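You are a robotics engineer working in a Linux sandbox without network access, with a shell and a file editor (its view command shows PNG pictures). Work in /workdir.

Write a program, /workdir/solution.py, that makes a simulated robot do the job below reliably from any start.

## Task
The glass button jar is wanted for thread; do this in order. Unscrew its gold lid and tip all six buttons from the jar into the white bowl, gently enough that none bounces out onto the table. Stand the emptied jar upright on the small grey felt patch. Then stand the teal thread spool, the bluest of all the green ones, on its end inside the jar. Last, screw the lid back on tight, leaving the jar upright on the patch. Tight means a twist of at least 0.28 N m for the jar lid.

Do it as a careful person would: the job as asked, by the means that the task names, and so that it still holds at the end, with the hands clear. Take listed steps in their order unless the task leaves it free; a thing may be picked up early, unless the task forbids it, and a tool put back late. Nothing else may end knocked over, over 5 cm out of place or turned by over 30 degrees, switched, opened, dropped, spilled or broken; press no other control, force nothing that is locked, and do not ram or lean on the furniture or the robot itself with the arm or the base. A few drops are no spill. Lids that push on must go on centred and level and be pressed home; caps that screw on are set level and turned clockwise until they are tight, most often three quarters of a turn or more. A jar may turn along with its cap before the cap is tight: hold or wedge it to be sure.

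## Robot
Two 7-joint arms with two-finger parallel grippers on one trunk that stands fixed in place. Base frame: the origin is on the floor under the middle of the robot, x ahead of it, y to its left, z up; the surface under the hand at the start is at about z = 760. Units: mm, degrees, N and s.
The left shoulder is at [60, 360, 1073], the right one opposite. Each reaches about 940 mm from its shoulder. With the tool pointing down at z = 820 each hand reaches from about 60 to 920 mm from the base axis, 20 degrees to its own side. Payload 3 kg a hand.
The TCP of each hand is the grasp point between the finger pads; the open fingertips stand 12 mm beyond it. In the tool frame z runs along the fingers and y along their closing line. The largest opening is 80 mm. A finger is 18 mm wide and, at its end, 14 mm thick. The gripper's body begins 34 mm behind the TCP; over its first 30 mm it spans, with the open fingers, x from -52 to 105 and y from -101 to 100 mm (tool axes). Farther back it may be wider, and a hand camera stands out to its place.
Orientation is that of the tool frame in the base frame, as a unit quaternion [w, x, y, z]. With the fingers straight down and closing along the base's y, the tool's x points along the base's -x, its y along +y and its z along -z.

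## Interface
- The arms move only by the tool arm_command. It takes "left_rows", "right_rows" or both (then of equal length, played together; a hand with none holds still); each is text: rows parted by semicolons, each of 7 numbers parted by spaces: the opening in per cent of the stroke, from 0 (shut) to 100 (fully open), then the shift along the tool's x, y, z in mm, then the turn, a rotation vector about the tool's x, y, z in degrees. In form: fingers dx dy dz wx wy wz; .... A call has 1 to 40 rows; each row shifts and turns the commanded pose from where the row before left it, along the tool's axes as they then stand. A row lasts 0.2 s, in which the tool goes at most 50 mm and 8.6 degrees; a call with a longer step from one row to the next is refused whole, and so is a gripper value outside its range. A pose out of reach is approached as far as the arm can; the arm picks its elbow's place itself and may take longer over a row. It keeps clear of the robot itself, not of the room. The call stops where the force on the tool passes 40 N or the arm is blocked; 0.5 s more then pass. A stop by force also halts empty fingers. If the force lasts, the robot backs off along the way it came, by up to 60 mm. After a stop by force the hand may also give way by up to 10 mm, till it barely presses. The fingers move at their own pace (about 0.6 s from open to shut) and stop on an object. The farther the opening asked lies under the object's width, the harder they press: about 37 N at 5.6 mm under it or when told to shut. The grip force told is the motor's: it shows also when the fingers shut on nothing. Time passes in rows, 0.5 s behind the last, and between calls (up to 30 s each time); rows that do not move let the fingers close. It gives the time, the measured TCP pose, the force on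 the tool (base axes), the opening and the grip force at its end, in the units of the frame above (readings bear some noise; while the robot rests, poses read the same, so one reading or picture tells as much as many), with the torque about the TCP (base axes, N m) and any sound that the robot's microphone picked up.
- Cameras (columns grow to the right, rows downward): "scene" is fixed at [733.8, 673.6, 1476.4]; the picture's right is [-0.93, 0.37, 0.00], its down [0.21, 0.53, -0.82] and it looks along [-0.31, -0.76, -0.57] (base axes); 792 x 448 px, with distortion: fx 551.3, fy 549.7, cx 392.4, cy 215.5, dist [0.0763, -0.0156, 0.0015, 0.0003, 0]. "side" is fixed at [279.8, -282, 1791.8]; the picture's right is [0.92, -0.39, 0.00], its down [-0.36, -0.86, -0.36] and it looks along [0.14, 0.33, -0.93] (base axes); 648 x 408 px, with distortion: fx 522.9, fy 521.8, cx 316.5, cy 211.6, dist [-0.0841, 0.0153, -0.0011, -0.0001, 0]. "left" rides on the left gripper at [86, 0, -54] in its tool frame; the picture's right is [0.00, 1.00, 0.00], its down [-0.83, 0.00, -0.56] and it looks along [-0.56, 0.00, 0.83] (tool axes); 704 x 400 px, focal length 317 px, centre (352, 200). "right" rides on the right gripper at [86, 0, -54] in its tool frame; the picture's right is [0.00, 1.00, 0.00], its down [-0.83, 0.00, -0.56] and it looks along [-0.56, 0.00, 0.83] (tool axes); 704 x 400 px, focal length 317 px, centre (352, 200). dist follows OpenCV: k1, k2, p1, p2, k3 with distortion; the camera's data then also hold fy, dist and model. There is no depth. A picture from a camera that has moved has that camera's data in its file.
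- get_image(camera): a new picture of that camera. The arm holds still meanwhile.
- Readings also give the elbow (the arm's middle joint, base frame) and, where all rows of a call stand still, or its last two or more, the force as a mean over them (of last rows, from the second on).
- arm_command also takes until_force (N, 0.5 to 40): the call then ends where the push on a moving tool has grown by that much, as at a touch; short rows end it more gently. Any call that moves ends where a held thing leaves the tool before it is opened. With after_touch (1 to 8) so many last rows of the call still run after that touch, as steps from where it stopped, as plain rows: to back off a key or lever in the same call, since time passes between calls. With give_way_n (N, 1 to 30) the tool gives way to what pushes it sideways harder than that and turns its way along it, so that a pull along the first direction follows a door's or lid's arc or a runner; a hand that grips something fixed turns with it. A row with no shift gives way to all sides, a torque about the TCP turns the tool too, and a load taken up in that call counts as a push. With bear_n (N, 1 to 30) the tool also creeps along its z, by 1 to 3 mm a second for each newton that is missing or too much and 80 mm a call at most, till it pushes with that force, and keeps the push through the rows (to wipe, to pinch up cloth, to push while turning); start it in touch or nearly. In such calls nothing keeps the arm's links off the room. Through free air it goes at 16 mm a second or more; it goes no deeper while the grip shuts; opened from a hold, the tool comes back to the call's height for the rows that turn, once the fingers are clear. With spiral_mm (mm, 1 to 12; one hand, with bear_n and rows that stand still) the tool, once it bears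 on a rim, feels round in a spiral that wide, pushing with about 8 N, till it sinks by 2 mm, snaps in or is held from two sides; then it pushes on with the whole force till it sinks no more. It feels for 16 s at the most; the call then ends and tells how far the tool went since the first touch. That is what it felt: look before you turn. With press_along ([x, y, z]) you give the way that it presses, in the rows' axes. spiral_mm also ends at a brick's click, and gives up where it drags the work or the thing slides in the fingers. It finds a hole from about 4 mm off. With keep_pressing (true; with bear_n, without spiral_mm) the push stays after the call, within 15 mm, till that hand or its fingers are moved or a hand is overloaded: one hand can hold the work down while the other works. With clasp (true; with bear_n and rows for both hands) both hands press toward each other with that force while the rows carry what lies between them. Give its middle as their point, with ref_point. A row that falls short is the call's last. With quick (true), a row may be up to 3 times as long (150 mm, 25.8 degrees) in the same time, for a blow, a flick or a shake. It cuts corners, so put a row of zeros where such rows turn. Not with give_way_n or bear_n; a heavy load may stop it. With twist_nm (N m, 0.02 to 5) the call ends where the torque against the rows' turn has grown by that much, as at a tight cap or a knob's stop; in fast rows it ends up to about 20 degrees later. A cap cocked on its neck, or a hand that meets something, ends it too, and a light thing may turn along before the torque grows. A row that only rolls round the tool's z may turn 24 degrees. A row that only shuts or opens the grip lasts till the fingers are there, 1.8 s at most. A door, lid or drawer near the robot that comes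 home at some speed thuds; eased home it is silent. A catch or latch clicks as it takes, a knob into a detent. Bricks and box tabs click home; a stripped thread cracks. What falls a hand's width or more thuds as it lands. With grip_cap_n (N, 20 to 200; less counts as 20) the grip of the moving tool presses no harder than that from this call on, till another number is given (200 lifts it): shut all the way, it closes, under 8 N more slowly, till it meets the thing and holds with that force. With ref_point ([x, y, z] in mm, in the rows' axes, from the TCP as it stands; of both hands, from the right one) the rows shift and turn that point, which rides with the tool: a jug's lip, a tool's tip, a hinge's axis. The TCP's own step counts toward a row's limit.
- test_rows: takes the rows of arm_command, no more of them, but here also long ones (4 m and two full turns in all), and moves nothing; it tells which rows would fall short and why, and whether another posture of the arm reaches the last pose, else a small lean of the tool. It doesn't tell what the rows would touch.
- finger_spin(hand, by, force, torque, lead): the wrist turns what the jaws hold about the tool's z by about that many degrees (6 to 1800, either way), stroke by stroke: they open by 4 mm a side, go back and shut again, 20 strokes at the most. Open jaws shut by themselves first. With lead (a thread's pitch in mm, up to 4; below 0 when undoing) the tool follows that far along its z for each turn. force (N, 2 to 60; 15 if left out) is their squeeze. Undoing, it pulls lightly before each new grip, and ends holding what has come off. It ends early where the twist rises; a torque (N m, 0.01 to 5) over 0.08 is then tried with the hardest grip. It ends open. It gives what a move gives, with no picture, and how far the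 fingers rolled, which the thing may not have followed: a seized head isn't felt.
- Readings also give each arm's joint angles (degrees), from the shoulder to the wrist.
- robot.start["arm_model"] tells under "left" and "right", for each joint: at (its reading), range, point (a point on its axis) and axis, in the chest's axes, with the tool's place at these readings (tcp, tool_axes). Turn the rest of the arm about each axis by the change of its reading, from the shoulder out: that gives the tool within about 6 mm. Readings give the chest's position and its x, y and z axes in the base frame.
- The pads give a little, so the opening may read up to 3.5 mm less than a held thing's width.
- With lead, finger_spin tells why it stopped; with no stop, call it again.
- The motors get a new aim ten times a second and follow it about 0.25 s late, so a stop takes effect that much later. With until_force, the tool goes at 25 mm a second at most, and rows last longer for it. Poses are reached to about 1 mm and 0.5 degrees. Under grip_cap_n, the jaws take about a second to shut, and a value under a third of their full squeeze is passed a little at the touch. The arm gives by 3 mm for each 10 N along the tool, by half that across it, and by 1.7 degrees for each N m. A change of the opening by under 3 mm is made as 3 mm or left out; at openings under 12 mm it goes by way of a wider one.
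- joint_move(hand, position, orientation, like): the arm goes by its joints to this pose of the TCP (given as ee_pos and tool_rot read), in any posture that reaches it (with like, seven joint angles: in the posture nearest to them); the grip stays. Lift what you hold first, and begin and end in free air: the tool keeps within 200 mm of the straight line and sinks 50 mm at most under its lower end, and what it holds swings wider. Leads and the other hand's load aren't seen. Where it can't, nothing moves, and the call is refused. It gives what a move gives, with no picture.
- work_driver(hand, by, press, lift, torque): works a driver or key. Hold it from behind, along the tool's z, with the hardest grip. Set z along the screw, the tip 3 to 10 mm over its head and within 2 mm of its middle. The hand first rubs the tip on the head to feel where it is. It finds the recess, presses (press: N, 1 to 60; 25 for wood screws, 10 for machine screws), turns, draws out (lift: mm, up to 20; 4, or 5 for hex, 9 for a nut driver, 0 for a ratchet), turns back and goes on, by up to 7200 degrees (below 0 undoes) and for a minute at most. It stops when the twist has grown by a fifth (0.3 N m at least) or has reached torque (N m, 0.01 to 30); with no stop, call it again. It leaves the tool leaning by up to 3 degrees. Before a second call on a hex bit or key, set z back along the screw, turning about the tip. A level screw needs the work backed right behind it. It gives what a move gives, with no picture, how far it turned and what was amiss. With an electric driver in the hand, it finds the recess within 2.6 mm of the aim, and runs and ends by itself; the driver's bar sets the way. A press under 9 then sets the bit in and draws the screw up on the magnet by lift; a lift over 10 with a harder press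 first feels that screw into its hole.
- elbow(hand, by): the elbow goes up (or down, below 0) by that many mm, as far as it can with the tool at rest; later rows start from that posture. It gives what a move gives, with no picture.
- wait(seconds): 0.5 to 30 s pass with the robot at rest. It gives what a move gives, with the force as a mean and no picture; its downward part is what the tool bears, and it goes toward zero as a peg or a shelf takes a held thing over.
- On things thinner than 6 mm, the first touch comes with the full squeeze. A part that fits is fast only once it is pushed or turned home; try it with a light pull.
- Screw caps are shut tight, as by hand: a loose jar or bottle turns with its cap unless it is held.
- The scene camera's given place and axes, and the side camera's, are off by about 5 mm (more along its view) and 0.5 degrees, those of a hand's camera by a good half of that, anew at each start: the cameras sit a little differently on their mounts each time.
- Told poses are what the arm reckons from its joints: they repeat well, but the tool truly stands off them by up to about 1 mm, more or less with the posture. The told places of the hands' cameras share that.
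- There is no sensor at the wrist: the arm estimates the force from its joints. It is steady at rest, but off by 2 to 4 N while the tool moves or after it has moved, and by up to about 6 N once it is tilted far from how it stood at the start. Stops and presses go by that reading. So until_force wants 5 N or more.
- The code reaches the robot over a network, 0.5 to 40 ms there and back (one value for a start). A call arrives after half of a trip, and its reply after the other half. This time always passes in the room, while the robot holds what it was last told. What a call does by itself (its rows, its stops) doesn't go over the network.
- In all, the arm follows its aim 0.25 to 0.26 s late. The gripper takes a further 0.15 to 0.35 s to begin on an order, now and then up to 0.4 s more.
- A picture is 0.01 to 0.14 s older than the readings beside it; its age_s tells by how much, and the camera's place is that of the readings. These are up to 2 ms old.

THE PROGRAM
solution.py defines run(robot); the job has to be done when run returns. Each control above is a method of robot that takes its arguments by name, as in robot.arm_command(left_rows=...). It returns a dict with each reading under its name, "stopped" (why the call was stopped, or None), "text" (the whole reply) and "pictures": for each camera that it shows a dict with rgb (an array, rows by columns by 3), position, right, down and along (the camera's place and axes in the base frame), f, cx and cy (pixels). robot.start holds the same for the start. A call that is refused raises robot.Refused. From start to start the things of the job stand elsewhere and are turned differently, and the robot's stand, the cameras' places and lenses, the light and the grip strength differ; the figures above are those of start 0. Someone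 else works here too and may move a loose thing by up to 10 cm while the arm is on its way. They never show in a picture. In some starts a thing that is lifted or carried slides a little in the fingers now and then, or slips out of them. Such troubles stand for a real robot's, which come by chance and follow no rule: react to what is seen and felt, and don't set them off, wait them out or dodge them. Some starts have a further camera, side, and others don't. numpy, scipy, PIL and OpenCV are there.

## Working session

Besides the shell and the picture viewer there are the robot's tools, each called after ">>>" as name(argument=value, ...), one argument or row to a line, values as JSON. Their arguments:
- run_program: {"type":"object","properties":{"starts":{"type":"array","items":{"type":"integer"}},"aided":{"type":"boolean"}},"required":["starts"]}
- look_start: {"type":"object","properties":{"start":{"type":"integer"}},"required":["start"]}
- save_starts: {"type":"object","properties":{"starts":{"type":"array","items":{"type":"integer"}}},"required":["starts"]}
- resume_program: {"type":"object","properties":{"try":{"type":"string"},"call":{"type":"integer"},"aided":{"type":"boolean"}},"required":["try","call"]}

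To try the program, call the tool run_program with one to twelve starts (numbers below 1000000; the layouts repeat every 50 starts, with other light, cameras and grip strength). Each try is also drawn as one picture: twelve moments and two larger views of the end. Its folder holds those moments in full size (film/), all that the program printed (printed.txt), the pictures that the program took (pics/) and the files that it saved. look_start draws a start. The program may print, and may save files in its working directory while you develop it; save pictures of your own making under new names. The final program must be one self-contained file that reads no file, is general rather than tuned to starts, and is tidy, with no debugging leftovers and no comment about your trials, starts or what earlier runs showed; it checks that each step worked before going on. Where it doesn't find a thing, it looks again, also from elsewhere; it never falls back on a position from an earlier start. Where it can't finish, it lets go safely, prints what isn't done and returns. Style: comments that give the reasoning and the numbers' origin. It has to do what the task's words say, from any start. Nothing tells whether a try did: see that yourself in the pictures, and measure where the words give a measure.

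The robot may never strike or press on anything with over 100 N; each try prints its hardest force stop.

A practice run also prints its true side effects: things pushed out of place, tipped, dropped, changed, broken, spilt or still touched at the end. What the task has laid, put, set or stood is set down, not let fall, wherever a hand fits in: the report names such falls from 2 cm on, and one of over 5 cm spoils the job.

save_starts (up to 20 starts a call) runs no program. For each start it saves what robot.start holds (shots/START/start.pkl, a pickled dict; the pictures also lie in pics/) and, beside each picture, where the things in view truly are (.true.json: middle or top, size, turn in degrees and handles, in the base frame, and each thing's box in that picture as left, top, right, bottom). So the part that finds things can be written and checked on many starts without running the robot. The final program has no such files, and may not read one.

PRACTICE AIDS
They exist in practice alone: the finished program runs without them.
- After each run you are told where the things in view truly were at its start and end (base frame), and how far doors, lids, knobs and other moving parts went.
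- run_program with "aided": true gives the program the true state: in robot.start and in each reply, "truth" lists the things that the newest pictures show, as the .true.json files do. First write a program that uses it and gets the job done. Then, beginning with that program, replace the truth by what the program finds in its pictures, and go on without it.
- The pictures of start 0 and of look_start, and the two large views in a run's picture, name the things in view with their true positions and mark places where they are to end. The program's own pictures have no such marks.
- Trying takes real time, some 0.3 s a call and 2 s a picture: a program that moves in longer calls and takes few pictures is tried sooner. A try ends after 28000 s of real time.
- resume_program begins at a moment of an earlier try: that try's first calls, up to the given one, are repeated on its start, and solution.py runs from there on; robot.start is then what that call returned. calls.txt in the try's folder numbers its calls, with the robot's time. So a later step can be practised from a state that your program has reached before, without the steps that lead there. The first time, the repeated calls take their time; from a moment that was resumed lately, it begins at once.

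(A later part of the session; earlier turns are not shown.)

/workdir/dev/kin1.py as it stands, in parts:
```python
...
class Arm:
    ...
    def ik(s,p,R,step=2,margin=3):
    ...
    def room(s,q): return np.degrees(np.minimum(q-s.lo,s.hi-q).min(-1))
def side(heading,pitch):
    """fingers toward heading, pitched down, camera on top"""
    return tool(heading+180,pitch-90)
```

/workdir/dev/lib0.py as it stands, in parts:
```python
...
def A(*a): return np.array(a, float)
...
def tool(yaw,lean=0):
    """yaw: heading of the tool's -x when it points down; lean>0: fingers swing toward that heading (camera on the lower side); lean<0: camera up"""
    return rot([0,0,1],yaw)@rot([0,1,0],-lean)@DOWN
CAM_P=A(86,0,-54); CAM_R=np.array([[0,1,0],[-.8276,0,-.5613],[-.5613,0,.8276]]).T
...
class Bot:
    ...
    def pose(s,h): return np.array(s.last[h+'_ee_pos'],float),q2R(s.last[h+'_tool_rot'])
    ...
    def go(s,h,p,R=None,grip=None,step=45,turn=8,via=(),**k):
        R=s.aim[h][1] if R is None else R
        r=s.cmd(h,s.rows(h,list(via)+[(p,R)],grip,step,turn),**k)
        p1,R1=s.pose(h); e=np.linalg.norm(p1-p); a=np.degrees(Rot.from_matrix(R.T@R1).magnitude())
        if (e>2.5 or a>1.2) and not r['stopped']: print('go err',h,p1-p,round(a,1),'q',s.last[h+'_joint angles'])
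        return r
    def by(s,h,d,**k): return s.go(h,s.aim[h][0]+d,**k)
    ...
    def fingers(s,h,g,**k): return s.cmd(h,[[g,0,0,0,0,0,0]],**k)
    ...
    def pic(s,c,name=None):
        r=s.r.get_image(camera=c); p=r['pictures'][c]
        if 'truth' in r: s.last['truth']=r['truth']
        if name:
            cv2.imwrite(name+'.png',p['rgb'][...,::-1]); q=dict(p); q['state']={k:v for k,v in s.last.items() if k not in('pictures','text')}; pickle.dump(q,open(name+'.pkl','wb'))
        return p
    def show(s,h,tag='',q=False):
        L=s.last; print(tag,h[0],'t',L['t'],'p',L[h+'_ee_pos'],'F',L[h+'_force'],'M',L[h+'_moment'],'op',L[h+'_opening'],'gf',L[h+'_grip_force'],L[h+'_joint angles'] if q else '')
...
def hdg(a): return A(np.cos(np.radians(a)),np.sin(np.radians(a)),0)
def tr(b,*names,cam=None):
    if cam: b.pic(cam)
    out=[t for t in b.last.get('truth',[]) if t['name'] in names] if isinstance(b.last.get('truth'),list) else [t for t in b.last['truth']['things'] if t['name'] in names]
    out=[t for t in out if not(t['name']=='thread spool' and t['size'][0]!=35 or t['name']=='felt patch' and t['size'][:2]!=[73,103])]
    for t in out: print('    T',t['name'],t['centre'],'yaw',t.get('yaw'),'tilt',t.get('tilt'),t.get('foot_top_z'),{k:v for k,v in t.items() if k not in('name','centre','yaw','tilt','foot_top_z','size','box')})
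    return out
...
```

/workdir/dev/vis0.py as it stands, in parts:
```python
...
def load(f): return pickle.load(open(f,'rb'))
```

```bash
cd /workdir
cd dev; python3 - <<'E'
from vis0 import *
ims=[];acc=[]
for s in range(40):
    d=load(f'../shots/{s}/start.pkl')
    for h in('left','right'):
        c=d['pictures'][h]; acc.append((c['rgb'].shape,c['f'],c['cx'],c['cy'],'dist' in c))
        if s in(1,2,3,10) and h=='left':
            im=c['rgb'][280:400,:,::-1]; ims.append(cv2.resize(np.hstack([im[:,130:260],im[:,444:574]]),None,fx=3,fy=3,interpolation=cv2.INTER_CUBIC))
print(set(acc))
cv2.imwrite('/tmp/a.png',np.vstack([np.hstack(ims[:2]),np.hstack(ims[2:])]))
for P in [(9,-40,12),(9,-48,12),(9,-40,-8),(9,-48,-8),(-9,-40,12),(-9,-40,-8),(-9,-48,-8),(9,-53.5,12)]:
    v=CAM_R.T@(np.array(P)-CAM_P); print(P,(352+317.1*v[0]/v[2]-130)*3,(200+317.1*v[1]/v[2]-280)*3)
E
```

```text
{((400, 704, 3), 317.1, 352.0, 200.0, False)}
(9, -40, 12) 277.08607066312214 19.399757158757552
(9, -48, 12) 199.3032847957466 19.399757158757552
(9, -40, -8) 197.8964149209555 203.59134084638026
(9, -48, -8) 104.27569790514656 203.59134084638026
(-9, -40, 12) 313.4874727986727 126.40328333569568
(-9, -40, -8) 249.64471716136123 309.61187288755934
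(-9, -48, -8) 166.3736605936334 309.61187288755934
(9, -53.5, 12) 145.82761951192586 19.399757158757552
```

View /tmp/a.png

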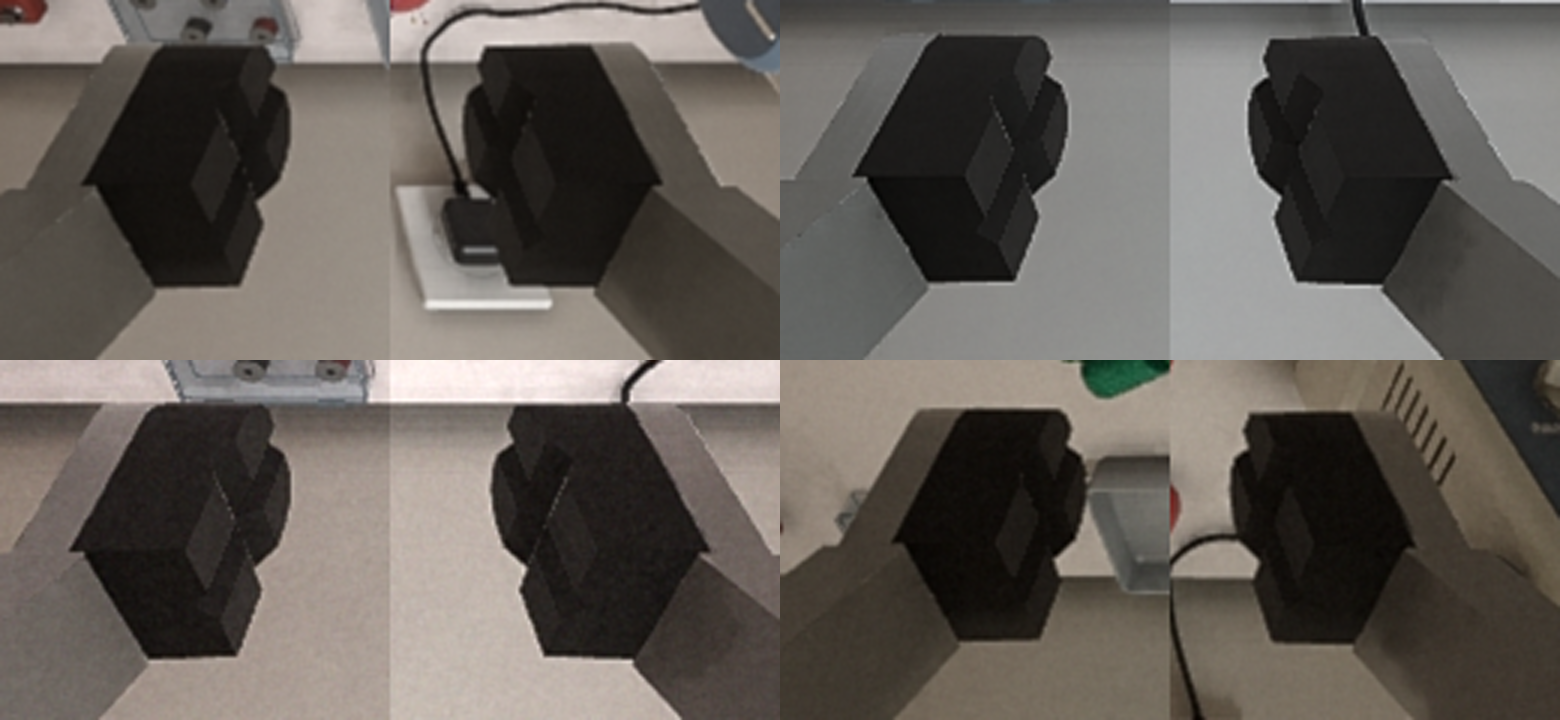

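```bash
cd /workdir; ls; ls dev runs
```

```text
dev
pics
runs
shots
solution.py
start0
dev:
k.py
kin0.py
kin1.py
lib0.py
mont.py
summ.py
vis0.py
x1.py
x2.py
x3.py
x4.py
x5.py
x6.py

runs:
003_start0
004_start0
005_start0
006_start2
007_start2
008_start0
009_start0
010_start0
```

```bash
cd /workdir; cat dev/lib0.py dev/kin1.py; cat dev/vis0.py dev/mont.py dev/summ.py
```

```text
import numpy as np, cv2, pickle, time
from scipy.spatial.transform import Rotation as Rot
np.set_printoptions(precision=2, suppress=True, linewidth=160)
def A(*a): return np.array(a, float)
def unit(v): v=np.asarray(v,float); return v/np.linalg.norm(v)
def q2R(q): return Rot.from_quat([q[1],q[2],q[3],q[0]]).as_matrix()
def R2q(R): x,y,z,w=Rot.from_matrix(R).as_quat(); return [float(w),float(x),float(y),float(z)]
def rot(axis,deg): return Rot.from_rotvec(unit(axis)*np.radians(deg)).as_matrix()
DOWN=np.diag([-1.,1,-1])
def tool(yaw,lean=0):
    """yaw: heading of the tool's -x when it points down; lean>0: fingers swing toward that heading (camera on the lower side); lean<0: camera up"""
    return rot([0,0,1],yaw)@rot([0,1,0],-lean)@DOWN
CAM_P=A(86,0,-54); CAM_R=np.array([[0,1,0],[-.8276,0,-.5613],[-.5613,0,.8276]]).T
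def cam_pose(pos,along,right):
    along=unit(along); right=unit(np.asarray(right,float)-along*np.dot(right,along)); down=np.cross(along,right)
    R=np.array([right,down,along]).T@CAM_R.T
    return np.asarray(pos,float)-R@CAM_P,R
class Bot:
    def __init__(s,robot):
        s.r=robot; s.last=dict(robot.start); s.grip={h:(100 if robot.start[h+'_opening']>78 else 0 if robot.start[h+'_grip_force']>5 else robot.start[h+'_opening']/0.8) for h in('left','right')}
        s.aim={h:s.pose(h) for h in('left','right')}
    def upd(s,r):
        s.last.update(r); return r
    def pose(s,h): return np.array(s.last[h+'_ee_pos'],float),q2R(s.last[h+'_tool_rot'])
    def rows(s,h,poses,grip=None,step=45,turn=8,start=None):
        p,R=start or s.aim[h]; out=[]; g=s.grip[h] if grip is None else grip
        for p1,R1 in poses:
            p1=np.asarray(p1,float); w=Rot.from_matrix(R.T@R1).as_rotvec()
            n=max(1,int(np.ceil(max(np.linalg.norm(p1-p)/step,np.degrees(np.linalg.norm(w))/turn))))
            d=(p1-p)/n
            for i in range(n):
                out.append([g,*(R.T@d),*np.degrees(w/n)]); R=R@Rot.from_rotvec(w/n).as_matrix()
            p=p1
        return out
    @staticmethod
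    def txt(rows): return '; '.join(' '.join('%.3f'%x for x in r) for r in rows)
    def cmd(s,h,rows,**k):
        s.grip[h]=rows[-1][0]
        for i in range(0,len(rows),40):
            r=s.upd(s.r.arm_command(**{h+'_rows':s.txt(rows[i:i+40])},**k))
            p,R=s.aim[h]
            for x in rows[i:i+40]: p=p+R@x[1:4]; R=R@Rot.from_rotvec(np.radians(x[4:])).as_matrix()
            s.aim[h]=p,R
            if r['stopped'] or 'bear_n' in k or 'give_way_n' in k or 'out of reach' in r['text']: s.aim[h]=s.pose(h)
            if r['stopped']: print('STOP',h,r['stopped'][:110]); break
        return r
    def go(s,h,p,R=None,grip=None,step=45,turn=8,via=(),**k):
        R=s.aim[h][1] if R is None else R
        r=s.cmd(h,s.rows(h,list(via)+[(p,R)],grip,step,turn),**k)
        p1,R1=s.pose(h); e=np.linalg.norm(p1-p); a=np.degrees(Rot.from_matrix(R.T@R1).magnitude())
        if (e>2.5 or a>1.2) and not r['stopped']: print('go err',h,p1-p,round(a,1),'q',s.last[h+'_joint angles'])
        return r
    def by(s,h,d,**k): return s.go(h,s.aim[h][0]+d,**k)
    def jm(s,h,p,R,like=None):
        k={} if like is None else {'like':[float(x) for x in like]}
        r=s.upd(s.r.joint_move(hand=h,position=[float(x) for x in p],orientation=R2q(R),**k)); s.aim[h]=s.pose(h); return r
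    def fingers(s,h,g,**k): return s.cmd(h,[[g,0,0,0,0,0,0]],**k)
    def test(s,h,poses,**k):
        return s.r.test_rows(**{h+'_rows':s.txt(s.rows(h,poses,**k)[:40])})
    def pic(s,c,name=None):
        r=s.r.get_image(camera=c); p=r['pictures'][c]
        if 'truth' in r: s.last['truth']=r['truth']
        if name:
            cv2.imwrite(name+'.png',p['rgb'][...,::-1]); q=dict(p); q['state']={k:v for k,v in s.last.items() if k not in('pictures','text')}; pickle.dump(q,open(name+'.pkl','wb'))
        return p
    def show(s,h,tag='',q=False):
        L=s.last; print(tag,h[0],'t',L['t'],'p',L[h+'_ee_pos'],'F',L[h+'_force'],'M',L[h+'_moment'],'op',L[h+'_opening'],'gf',L[h+'_grip_force'],L[h+'_joint angles'] if q else '')
Z=A(0,0,1)
def hdg(a): return A(np.cos(np.radians(a)),np.sin(np.radians(a)),0)
def tr(b,*names,cam=None):
    if cam: b.pic(cam)
    out=[t for t in b.last.get('truth',[]) if t['name'] in names] if isinstance(b.last.get('truth'),list) else [t for t in b.last['truth']['things'] if t['name'] in names]
    out=[t for t in out if not(t['name']=='thread spool' and t['size'][0]!=35 or t['name']=='felt patch' and t['size'][:2]!=[73,103])]
    for t in out: print('    T',t['name'],t['centre'],'yaw',t.get('yaw'),'tilt',t.get('tilt'),t.get('foot_top_z'),{k:v for k,v in t.items() if k not in('name','centre','yaw','tilt','foot_top_z','size','box')})
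    return out
def extra(r):
    std=('t:','left_','right_','chest','left joints allow','right joints allow')
    s=' | '.join(l for l in r['text'].split('\n') if not l.startswith(std))
    if s: print('    >>',s)
def about(k,a):
    """batch of rotations about coordinate axis k"""
    a=np.asarray(a,float); c,s=np.cos(a),np.sin(a); M=np.zeros(a.shape+(3,3)); i,j=(k+1)%3,(k+2)%3
    M[...,k,k]=1; M[...,i,i]=c; M[...,j,j]=c; M[...,i,j]=-s; M[...,j,i]=s
    return M
UPPER=A(82.5,0,316); FORE=A(-82.5,0,384); WRIST=A(-88,0,207)
BALLS=[(0,[0,0,-260,100]),(0,[0,0,-150,70]),(1,[0,-65,0,65]),(2,[0,65,0,65]),(2,[0,30,100,62]),(2,[0,0,190,60]),
 (3,[30,20,270,60]),(3,[82,50,316,60]),(4,[0,-50,0,60]),(4,[-52,-20,64,60]),
 (5,[0,0,-230,58]),(5,[0,40,-160,50]),(5,[0,75,-90,42]),(5,[0,75,0,56]),
 (6,[0,0,0,52]),(6,[-88,0,0,48]),(6,[-88,0,-40,48]),(7,[0,0,-135,47]),(7,[0,-70,-135,27]),(7,[0,75,-115,22])]+\
 [(7,[0,y,z,24]) for y in(-80,-40,0,40,80) for z in(-54,-90)]+[(7,[-34,0,-60,22]),(7,[93,0,-68,22]),(7,[55,0,-85,12])]
BF=np.array([b[0] for b in BALLS]); BP=np.array([b[1][:3] for b in BALLS],float); BR=np.array([b[1][3] for b in BALLS],float)
class Arm:
    def __init__(s,start,hand):
        m=start['arm_model'][hand]; s.S=np.array(m['point'][0])+start['chest position']
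        s.sg=np.sign(m['axis'][0][2]); s.lo,s.hi=np.radians(m['range']).T
    def frames(s,q):
        q=np.asarray(q,float); R=np.broadcast_to(np.eye(3),q.shape[:-1]+(3,3)); o=np.broadcast_to(s.S,q.shape[:-1]+(3,))
        Rs,os=[R],[o]
        for i in range(7):
            if i in(3,4,6): o=o+R@{3:UPPER,4:FORE,6:WRIST}[i]
            R=R@(about(1,q[...,i]) if i%2 else about(2,s.sg*q[...,i])); Rs.append(R); os.append(o)
        return np.stack(Rs,-3),np.stack(os,-2)
    def fk(s,q): R,o=s.frames(q); return o[...,7,:],R[...,7,:,:]
    def balls(s,q):
        R,o=s.frames(q); return o[...,BF,:]+np.einsum('...nij,nj->...ni',R[...,BF,:,:],BP)
    def ik(s,p,R,step=2,margin=3):
        q7=np.arange(s.lo[6],s.hi[6],np.radians(step)); R6=R@about(2,-s.sg*q7)
        v=p-R6@WRIST-s.S; d2=(v*v).sum(1); a,b=np.linalg.norm(UPPER),np.linalg.norm(FORE)
        c=(d2-a*a-b*b)/(2*a*b); ok=np.abs(c)<1
        q4=np.arccos(c[ok])+np.arctan2(UPPER[0],UPPER[2])-np.arctan2(FORE[0],FORE[2]); q7,R6,v=q7[ok],R6[ok],v[ok]
        v4=about(1,-q4)@UPPER+FORE; v6=np.einsum('nji,nj->ni',R6,v); sn=-v6[:,1]/v4[:,0]; ok=np.abs(sn)<1
        q4,q7,R6,v4,v6,sn=(x[ok] for x in(q4,q7,R6,v4,v6,sn)); out=[]
        wrap=lambda x,m=0:(x-m+np.pi)%(2*np.pi)-np.pi+m
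        for t5 in(np.arcsin(sn),np.pi-np.arcsin(sn)):
            q6=wrap(np.arctan2(v4[:,0]*np.cos(t5),v4[:,2])-np.arctan2(v6[:,0],v6[:,2]),1.3)
            M=R6@about(1,-q6)@about(2,-t5)@about(1,-q4)
            for k in(1,-1):
                q2=k*np.arccos(np.clip(M[:,2,2],-1,1)); t1=np.arctan2(k*M[:,1,2],k*M[:,0,2]); t3=np.arctan2(k*M[:,2,1],-k*M[:,2,0])
                out.append(np.stack([s.sg*t1,q2,s.sg*t3,q4,s.sg*wrap(t5),q6,q7],1))
        q=np.concatenate(out); return q[s.room(q)>margin]
    def room(s,q): return np.degrees(np.minimum(q-s.lo,s.hi-q).min(-1))
def side(heading,pitch):
    """fingers toward heading, pitched down, camera on top"""
    return tool(heading+180,pitch-90)
import numpy as np, cv2, pickle
from lib0 import *
def proj(c,P):
    d=np.asarray(P,float)-c['position']; x=d@c['right']; y=d@c['down']; z=d@c['along']
    x=x/z;y=y/z
    if 'dist' in c:
        k1,k2,p1,p2,k3=c['dist']; r=x*x+y*y; g=1+k1*r+k2*r*r+k3*r**3
        x,y=x*g+2*p1*x*y+p2*(r+2*x*x), y*g+p1*(r+2*y*y)+2*p2*x*y
    return np.stack([c['cx']+c['f']*x,c['cy']+c.get('fy',c['f'])*y],-1)
def ortho(c,o,ex,ey,xr,yr,s):
    """rectified view of the plane o+x*ex+y*ey; s px/mm; y grows downward"""
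    xs=np.arange(xr[0],xr[1],1/s); ys=np.arange(yr[0],yr[1],1/s)
    X,Y=np.meshgrid(xs,ys); uv=proj(c,np.asarray(o,float)+X[...,None]*np.asarray(ex,float)+Y[...,None]*np.asarray(ey,float)).astype(np.float32)
    return cv2.remap(c['rgb'][...,::-1].copy(),uv[...,0]-0.5,uv[...,1]-0.5,cv2.INTER_CUBIC)
def grid(im,xr,yr,s,d=10,lab=20):
    o=im.copy()
    for x in range(int(np.ceil(xr[0]/d))*d,xr[1],d):
        u=int((x-xr[0])*s); cv2.line(o,(u,0),(u,im.shape[0]),(0,255,255) if x else (0,0,255),1)
    for y in range(int(np.ceil(yr[0]/d))*d,yr[1],d):
        v=int((y-yr[0])*s); cv2.line(o,(0,v),(im.shape[1],v),(0,255,255) if y else (0,0,255),1)
    o=cv2.addWeighted(o,.3,im,.7,0)
    for x in range(int(np.ceil(xr[0]/lab))*lab,xr[1],lab): cv2.putText(o,str(x),(int((x-xr[0])*s)+1,10),0,0.36,(0,255,0),1)
    for y in range(int(np.ceil(yr[0]/lab))*lab,yr[1],lab): cv2.putText(o,str(y),(1,int((y-yr[0])*s)-1),0,0.36,(0,255,0),1)
    return o
def load(f): return pickle.load(open(f,'rb'))
import sys,cv2,numpy as np
def mont(files,out,cols=2,scale=1.0):
    ims=[cv2.imread(f) for f in files]
    h=max(i.shape[0] for i in ims); w=max(i.shape[1] for i in ims)
    rows=(len(ims)+cols-1)//cols
    M=np.zeros((rows*h,cols*w,3),np.uint8)
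    for k,(i,f) in enumerate(zip(ims,files)):
        r,c=divmod(k,cols); M[r*h:r*h+i.shape[0],c*w:c*w+i.shape[1]]=i
        cv2.putText(M,'/'.join(f.split('/')[-3:]),(c*w+3,r*h+14),0,0.45,(0,255,255),1)
    if scale!=1: M=cv2.resize(M,None,fx=scale,fy=scale,interpolation=cv2.INTER_AREA if scale<1 else cv2.INTER_CUBIC)
    cv2.imwrite(out,M)
if __name__=='__main__':
    mont(sys.argv[4:],sys.argv[1],int(sys.argv[2]),float(sys.argv[3]))
import json,glob,pickle,sys
import numpy as np
def truth(s):
    T={}
    for f in glob.glob(f'/workdir/shots/{s}/pics/*.true.json'):
        for t in json.load(open(f))['things']:
            if t['name']=='button': continue
            T.setdefault(t['name'],t)
    return T
if __name__=='__main__':
  names=set()
  for s in range(40):
    T=truth(s); names|=set(T)
    d=pickle.load(open(f'/workdir/shots/{s}/start.pkl','rb'))
    def f(n):
        t=T.get(n)
        return '-' if t is None else f"{[int(x) for x in t['centre']]} {[int(x) for x in t['size']]} y{t['yaw']:.0f}"
    print(s,'JAR',f('button jar'),'LID',f('jar lid')[-22:],'BOWL',f('damping bowl'),'\n    FELT',f('felt patch'),'SP',f('thread spool'),T.get('thread spool',{}).get('tilt'), list(d['pictures']), d['left_ee_pos'],d['right_ee_pos'],d['chest position'])
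  print(names)
```

```bash
cd /workdir; cat dev/x4.py dev/x5.py dev/x6.py
```

```text
def run(robot):
    b=Bot(robot); h='left'
    S=A(708,139,777.5); e=hdg(31); a=hdg(-59)
    p,R=cam_pose(S+a*110+Z*90,-a*110-Z*90,e)
    R=tool(-59,10)
    tip=R@A(9,0,12)
    b.go(h,S-11*e+Z*80,R,grip=0); b.go(h,S-11*e+Z*22-tip,R,step=20); b.show(h)
    b.by(h,-Z*10,step=1,until_force=5); b.show(h,'touch'); print((b.pose(h)[0]+tip))
    b.by(h,-Z*1.8); b.show(h,'press'); b.by(h,e*44,step=4); b.show(h,'rolled'); b.by(h,Z*4,step=1);  b.by(h,Z*50)
    b.pic(h,'rolled'); t=tr(b,'thread spool'); b.upd(robot.wait(seconds=5)); t=tr(b,'thread spool',cam=h)
    if t[0]['centre'][0]<722: return
    S=np.array(t[0]['centre']); S[2]=777.5; a=hdg(t[0]['yaw']-90); R=tool(t[0]['yaw']-90,15)
    G=S-a*10+Z*2
    b.go(h,G+Z*60,R,grip=52); b.pic(h,'above'); b.go(h,G,step=6); b.show(h,'down'); b.fingers(h,0); b.show(h,'grip')
    b.by(h,Z*60,step=15); b.pic(h,'lifted'); tr(b,'thread spool')
    P=A(520,160,0); R=side(-100,15)
    b.go(h,P+Z*900,R); b.show(h,q=True); b.go(h,P+Z*810,step=20); b.pic(h,'upr'); tr(b,'thread spool')
    b.by(h,-Z*20,step=1,until_force=5); b.show(h,'set'); b.fingers(h,70); b.by(h,-hdg(-100)*70+Z*10,step=10); b.pic(h,'stood'); t=tr(b,'thread spool')
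    P=np.array(t[0]['centre']); P[2]=0
    b.by(h,Z*80); R=tool(-10); b.go(h,P+Z*860,R,grip=30); b.pic(h,'top')
    for i in range(3):
        b.go(h,P+Z*829,R,grip=30,step=10); b.go(h,P+Z*823.6,step=2); b.show(h,'stub'); b.fingers(h,0,grip_cap_n=20); b.show(h,'stubgrip')
        b.by(h,Z*44,step=8); b.pic(h,'stub%d'%i); tr(b,'thread spool')
        b.fingers(h,30); b.upd(robot.wait(seconds=1)); b.pic(h,'drop%d'%i); t=tr(b,'thread spool')
        if t[0]['tilt']>5: break
        P=np.array(t[0]['centre']); P[2]=0
def run(robot):
    b=Bot(robot); h='left'
    J=A(430,71,0); hd=100
    R=side(hd,6); d=hdg(hd); P=J+Z*810-6*d
    b.go('left',A(450,330,1100),tool(-80))
    b.jm('right',P-70*d+Z*150,R,like=[37,37,-5,126,110,77,17])
    b.go('right',P-70*d,R); b.go('right',P,R,step=15); b.fingers('right',0); b.show('right','held')
    def lid(a,dz=0):
        R=tool(hd+180+a,25); return J+Z*(859.5+dz)-2*R[:,2],R
    def arc(a0,a1,z0,z1,n=None):
        n=int(np.ceil(abs(a1-a0)/5)); return [lid(a0+(a1-a0)*i/n,z0+(z1-z0)*i/n) for i in range(1,n+1)]
    b.go(h,*lid(-40,100)); b.go(h,*lid(-40,15),step=20); b.go(h,*lid(-40),step=2,until_force=6); b.show(h,q=True)
    z=0
    for i in range(8):
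        b.fingers(h,0); b.show(h,'grip')
        b.cmd(h,b.rows(h,arc(-40,40,z,z+0.7))); z+=0.7; b.show(h,'turned',q=True)
        b.pic('right','un%d'%i); tr(b,'button jar','jar lid')
        r=b.go(h,*lid(40,z+10),step=1,until_force=6); b.show(h,'pull')
        if not r['stopped']: break
        b.go(h,*lid(40,z)); b.fingers(h,85); b.cmd(h,b.rows(h,arc(40,-40,z,z)))
    b.go(h,*lid(0,40),step=10); b.pic('right','off'); b.pic(h,'lidheld'); tr(b,'button jar','jar lid')
    L=A(520,230,0); R=tool(-60,25)
    b.go(h,L+Z*800-2*R[:,2],R,via=[(L+Z*900,R)]); b.by(h,-Z*20,step=10); b.by(h,-Z*20,step=1,until_force=5); b.show(h,'lid down'); b.fingers(h,90); b.by(h,Z*100,step=20)
    b.pic(h,'lidtable'); tr(b,'jar lid'); b.pic('right','mouth')
    b.go(h,A(450,350,1100),tool(0))
    # pour
    h='right'; B=A(607,-220,0)
    b.by(h,Z*70,step=20)
    def pp(roll,pitch,head,zlip):
        R=side(head,pitch)@rot(Z,roll); x=R[:,0]; c=48*x+5*R[:,2]
        dn=unit(-Z+x*x[2]); lip=c+22*dn
        return B+Z*zlip-lip,R
    path=[pp(0,10,100,930),pp(-30,20,100,905),pp(-60,30,100,870),pp(-90,35,100,840),pp(-110,35,100,825)]
    print(b.test(h,path+[pp(-180,35,100,820)])['text'])
    b.cmd(h,b.rows(h,path,step=30,turn=6)); b.show(h,'pre',q=True)
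    for r in(-120,-130,-140,-150,-160,-180):
        x=b.go(h,*pp(r,35,100,820),turn=2); extra(x); b.pic(h,'pour%d'%-r); print(r,'tilt',np.degrees(np.arccos(b.pose(h)[1][2,0])).round(),[t['centre'][2] for t in b.last['truth'] if t['name']=='button'],b.last[h+'_joint angles'])
    b.cmd(h,b.rows(h,[pp(-140,35,100,830)]+path[::-1]))
    F=A(375,200,0); R=side(hd,6); P=F+Z*813-6*d
    b.go(h,P+Z*40,R,via=[(P+Z*90,R)]); b.by(h,-Z*30,step=10); b.by(h,-Z*20,step=1,until_force=5); b.show(h,'felt',q=True); b.pic(h,'onfelt'); tr(b,'button jar','felt patch')
    b.go('left',*cam_pose(F+Z*980+hdg(100)*20,-Z,hdg(10))); b.pic('left','into')
def run(robot):
    b=Bot(robot); h='left'; hd=100; d=hdg(hd)
    b.fingers('right',100); b.aim['right']=b.pose('right'); b.by('right',-d*60,step=15); b.pic('right','free'); t=tr(b,'button jar')
    J=np.array(t[0]['centre']); J[2]=0
    L=A(518,229,0); R=tool(-60,25)
    b.go(h,L+Z*1000,R,grip=90); b.go(h,L+Z*790-2*R[:,2],step=20); b.go(h,L+Z*773.5-2*R[:,2],step=2,until_force=5); b.fingers(h,0); b.show(h,'lid'); b.by(h,Z*150,step=20)
    b.go('right',J+Z*813-6*d,side(hd,6),step=10); b.fingers('right',0)
    def lid(a,dz=0):
        R=tool(hd+180+a,25); return J+Z*(862.5+dz)-2*R[:,2],R
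    def arc(a0,a1,z0,z1,turn=5):
        n=int(np.ceil(abs(a1-a0)/turn)); return [lid(a0+(a1-a0)*i/n,z0+(z1-z0)*i/n) for i in range(1,n+1)]
    b.go(h,*lid(40,50)); b.go(h,*lid(40,18),step=10); b.pic('right','lidabove'); tr(b,'button jar','jar lid')
    b.go(h,*lid(40,-2),step=1,until_force=5); b.show(h,'set'); z=b.pose(h)[0][2]-lid(40)[0][2]-1; print('z',z)
    b.go(h,*lid(40,z)); tr(b,'button jar','jar lid',cam='right')
    for i in range(3):
        b.cmd(h,b.rows(h,arc(40,-40,z,z-0.9))); z-=0.9; b.show(h,'turned'); tr(b,'button jar','jar lid',cam='right')
        b.fingers(h,85); b.cmd(h,b.rows(h,arc(-40,40,z,z))); b.fingers(h,0)
    def yaw(R): return np.degrees(np.arctan2(R[1,1],R[0,1]))
    for k in range(2):
      for a in range(40,-40,-4):
        r=b.cmd(h,b.rows(h,arc(a,a-4,z,z-0.04,2))); z-=.04
        p=b.pic('right'); t={x['name']:x for x in b.last['truth']}
        print(a-4,'lag %.1f'%(yaw(b.pose(h)[1])-yaw(b.aim[h][1])),'Ml',b.last['left_moment'][2],'Mr',b.last['right_moment'][2],'lid',t['jar lid']['yaw'],t['jar lid']['centre'][2],'jar',t['button jar']['yaw'],[l for l in r['text'].split('\n') if 'sound' in l or 'hear' in l])
      break
```

View /workdir/start0/pics/000_scene.png

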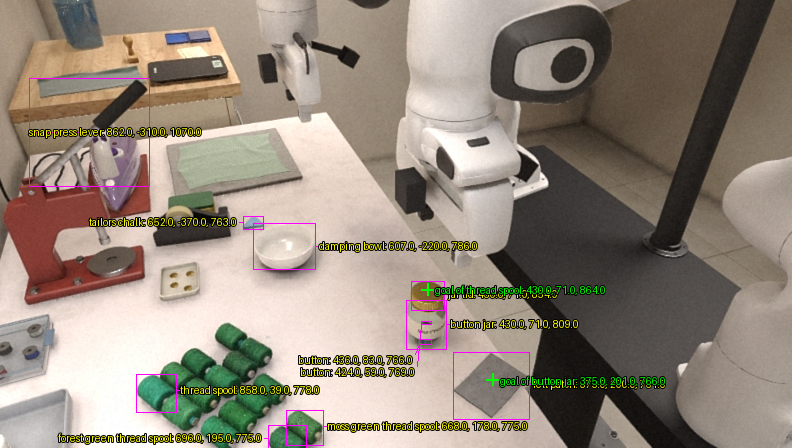

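View /workdir/start0/pics/000_left.png

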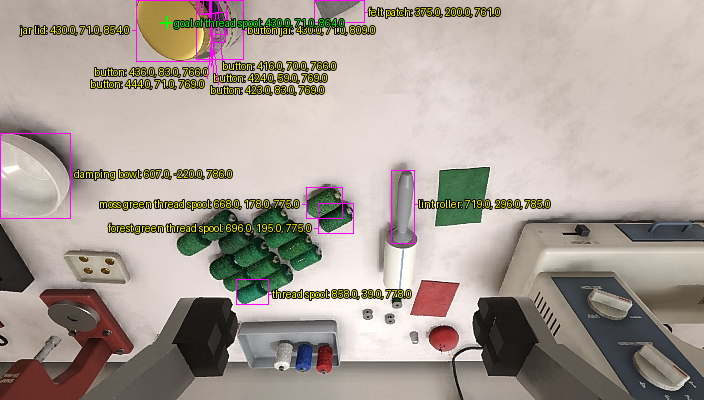

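```bash
cd /workdir
cat > dev/x7.py <<'E'
def best(arm,p,R,q0=None):
    q=arm.ik(p,R,margin=1); assert len(q),('no ik',p)
    c=-np.minimum(arm.room(q),25)+0.15*np.abs(np.degrees(q[:,2]))
    if q0 is not None: c+=0.05*np.abs(np.degrees(q)-q0).max(1)
    return np.degrees(q[c.argmin()])
def run(robot):
    b=Bot(robot); h='left'; arm=Arm(START,h)
    def jm(p,R): b.jm(h,p,R,like=best(arm,p,R,b.last[h+'_joint angles'])); b.show(h,'jm',q=True)
    S=A(858,39,777.5); e=hdg(31); a=hdg(-59)
    R=tool(121,-36); tip=R@A(-9,0,12)
    b.go(h,A(480,200,1100),tool(0),grip=0)
    jm(S-11*e+Z*150-a*60,R); b.go(h,S-11*e+Z*22-tip,R,step=20); b.show(h,q=True)
    b.by(h,-Z*10,step=1,until_force=5); b.show(h,'touch'); print((b.pose(h)[0]+tip))
    b.by(h,-Z*1.8); b.by(h,e*44,step=4); b.show(h,'rolled',q=True); b.by(h,Z*4,step=1);  b.by(h,Z*50-a*50)
    b.pic(h,'rolled'); t=tr(b,'thread spool')
    S=np.array(t[0]['centre']); S[2]=777.5; a=hdg(t[0]['yaw']-90); a*=np.sign(a[0]); yaw=np.degrees(np.arctan2(a[1],a[0])); R=tool(yaw+180,-36)
    G=S+Z*4
    b.go(h,G-R[:,2]*50,R,grip=52); b.pic(h,'above'); b.go(h,G,step=4,until_force=6); b.show(h,'down',q=True); b.fingers(h,0); b.show(h,'grip')
    b.by(h,-R[:,2]*70,step=15); b.pic(h,'lifted'); tr(b,'thread spool')
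    P=A(540,330,777.5); R=tool(90,-36)
    b.go(h,P+Z*80,R); b.go(h,P+Z*10,step=20); b.by(h,-Z*12,step=1,until_force=5); b.fingers(h,70); b.by(h,Z*100,step=20); b.pic(h,'laid'); t=tr(b,'thread spool')
    S=np.array(t[0]['centre']); S[2]=777.5; a=hdg(t[0]['yaw']-90); a*=np.sign(a[1]); yaw=np.degrees(np.arctan2(a[1],a[0])); R=tool(yaw,15)
    G=S-a*10+Z*2
    b.go(h,G+Z*60,R,grip=60); b.go(h,G,step=6); b.fingers(h,0); b.show(h,'grip',q=True); b.by(h,Z*100,step=15)
    P=A(540,330,0); R=side(yaw+180,15)
    b.go(h,P+Z*900,R); b.show(h,q=True); b.go(h,P+Z*810,step=20); b.pic(h,'upr'); tr(b,'thread spool')
    b.by(h,-Z*20,step=1,until_force=5); b.show(h,'set'); b.fingers(h,70); b.by(h,-hdg(yaw+180)*70+Z*10,step=10); b.pic(h,'stood'); t=tr(b,'thread spool')
    b.by(h,Z*120)
E
python - <<'E'
import pickle
d=pickle.load(open('/workdir/shots/0/start.pkl','rb'))
open('/workdir/dev/st.py','w').write('START='+repr({'arm_model':d['arm_model'],'chest position':d['chest position']})+'\n')
print(d['arm_model']['left']['range'])
E
cat dev/lib0.py dev/kin1.py dev/st.py dev/x7.py > solution.py
```

```text
[[-164.0, 164.0], [-99.0, 99.0], [-164.0, 164.0], [6.0, 174.0], [-164.0, 164.0], [-33.0, 179.0], [-209.0, 119.0]]
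```

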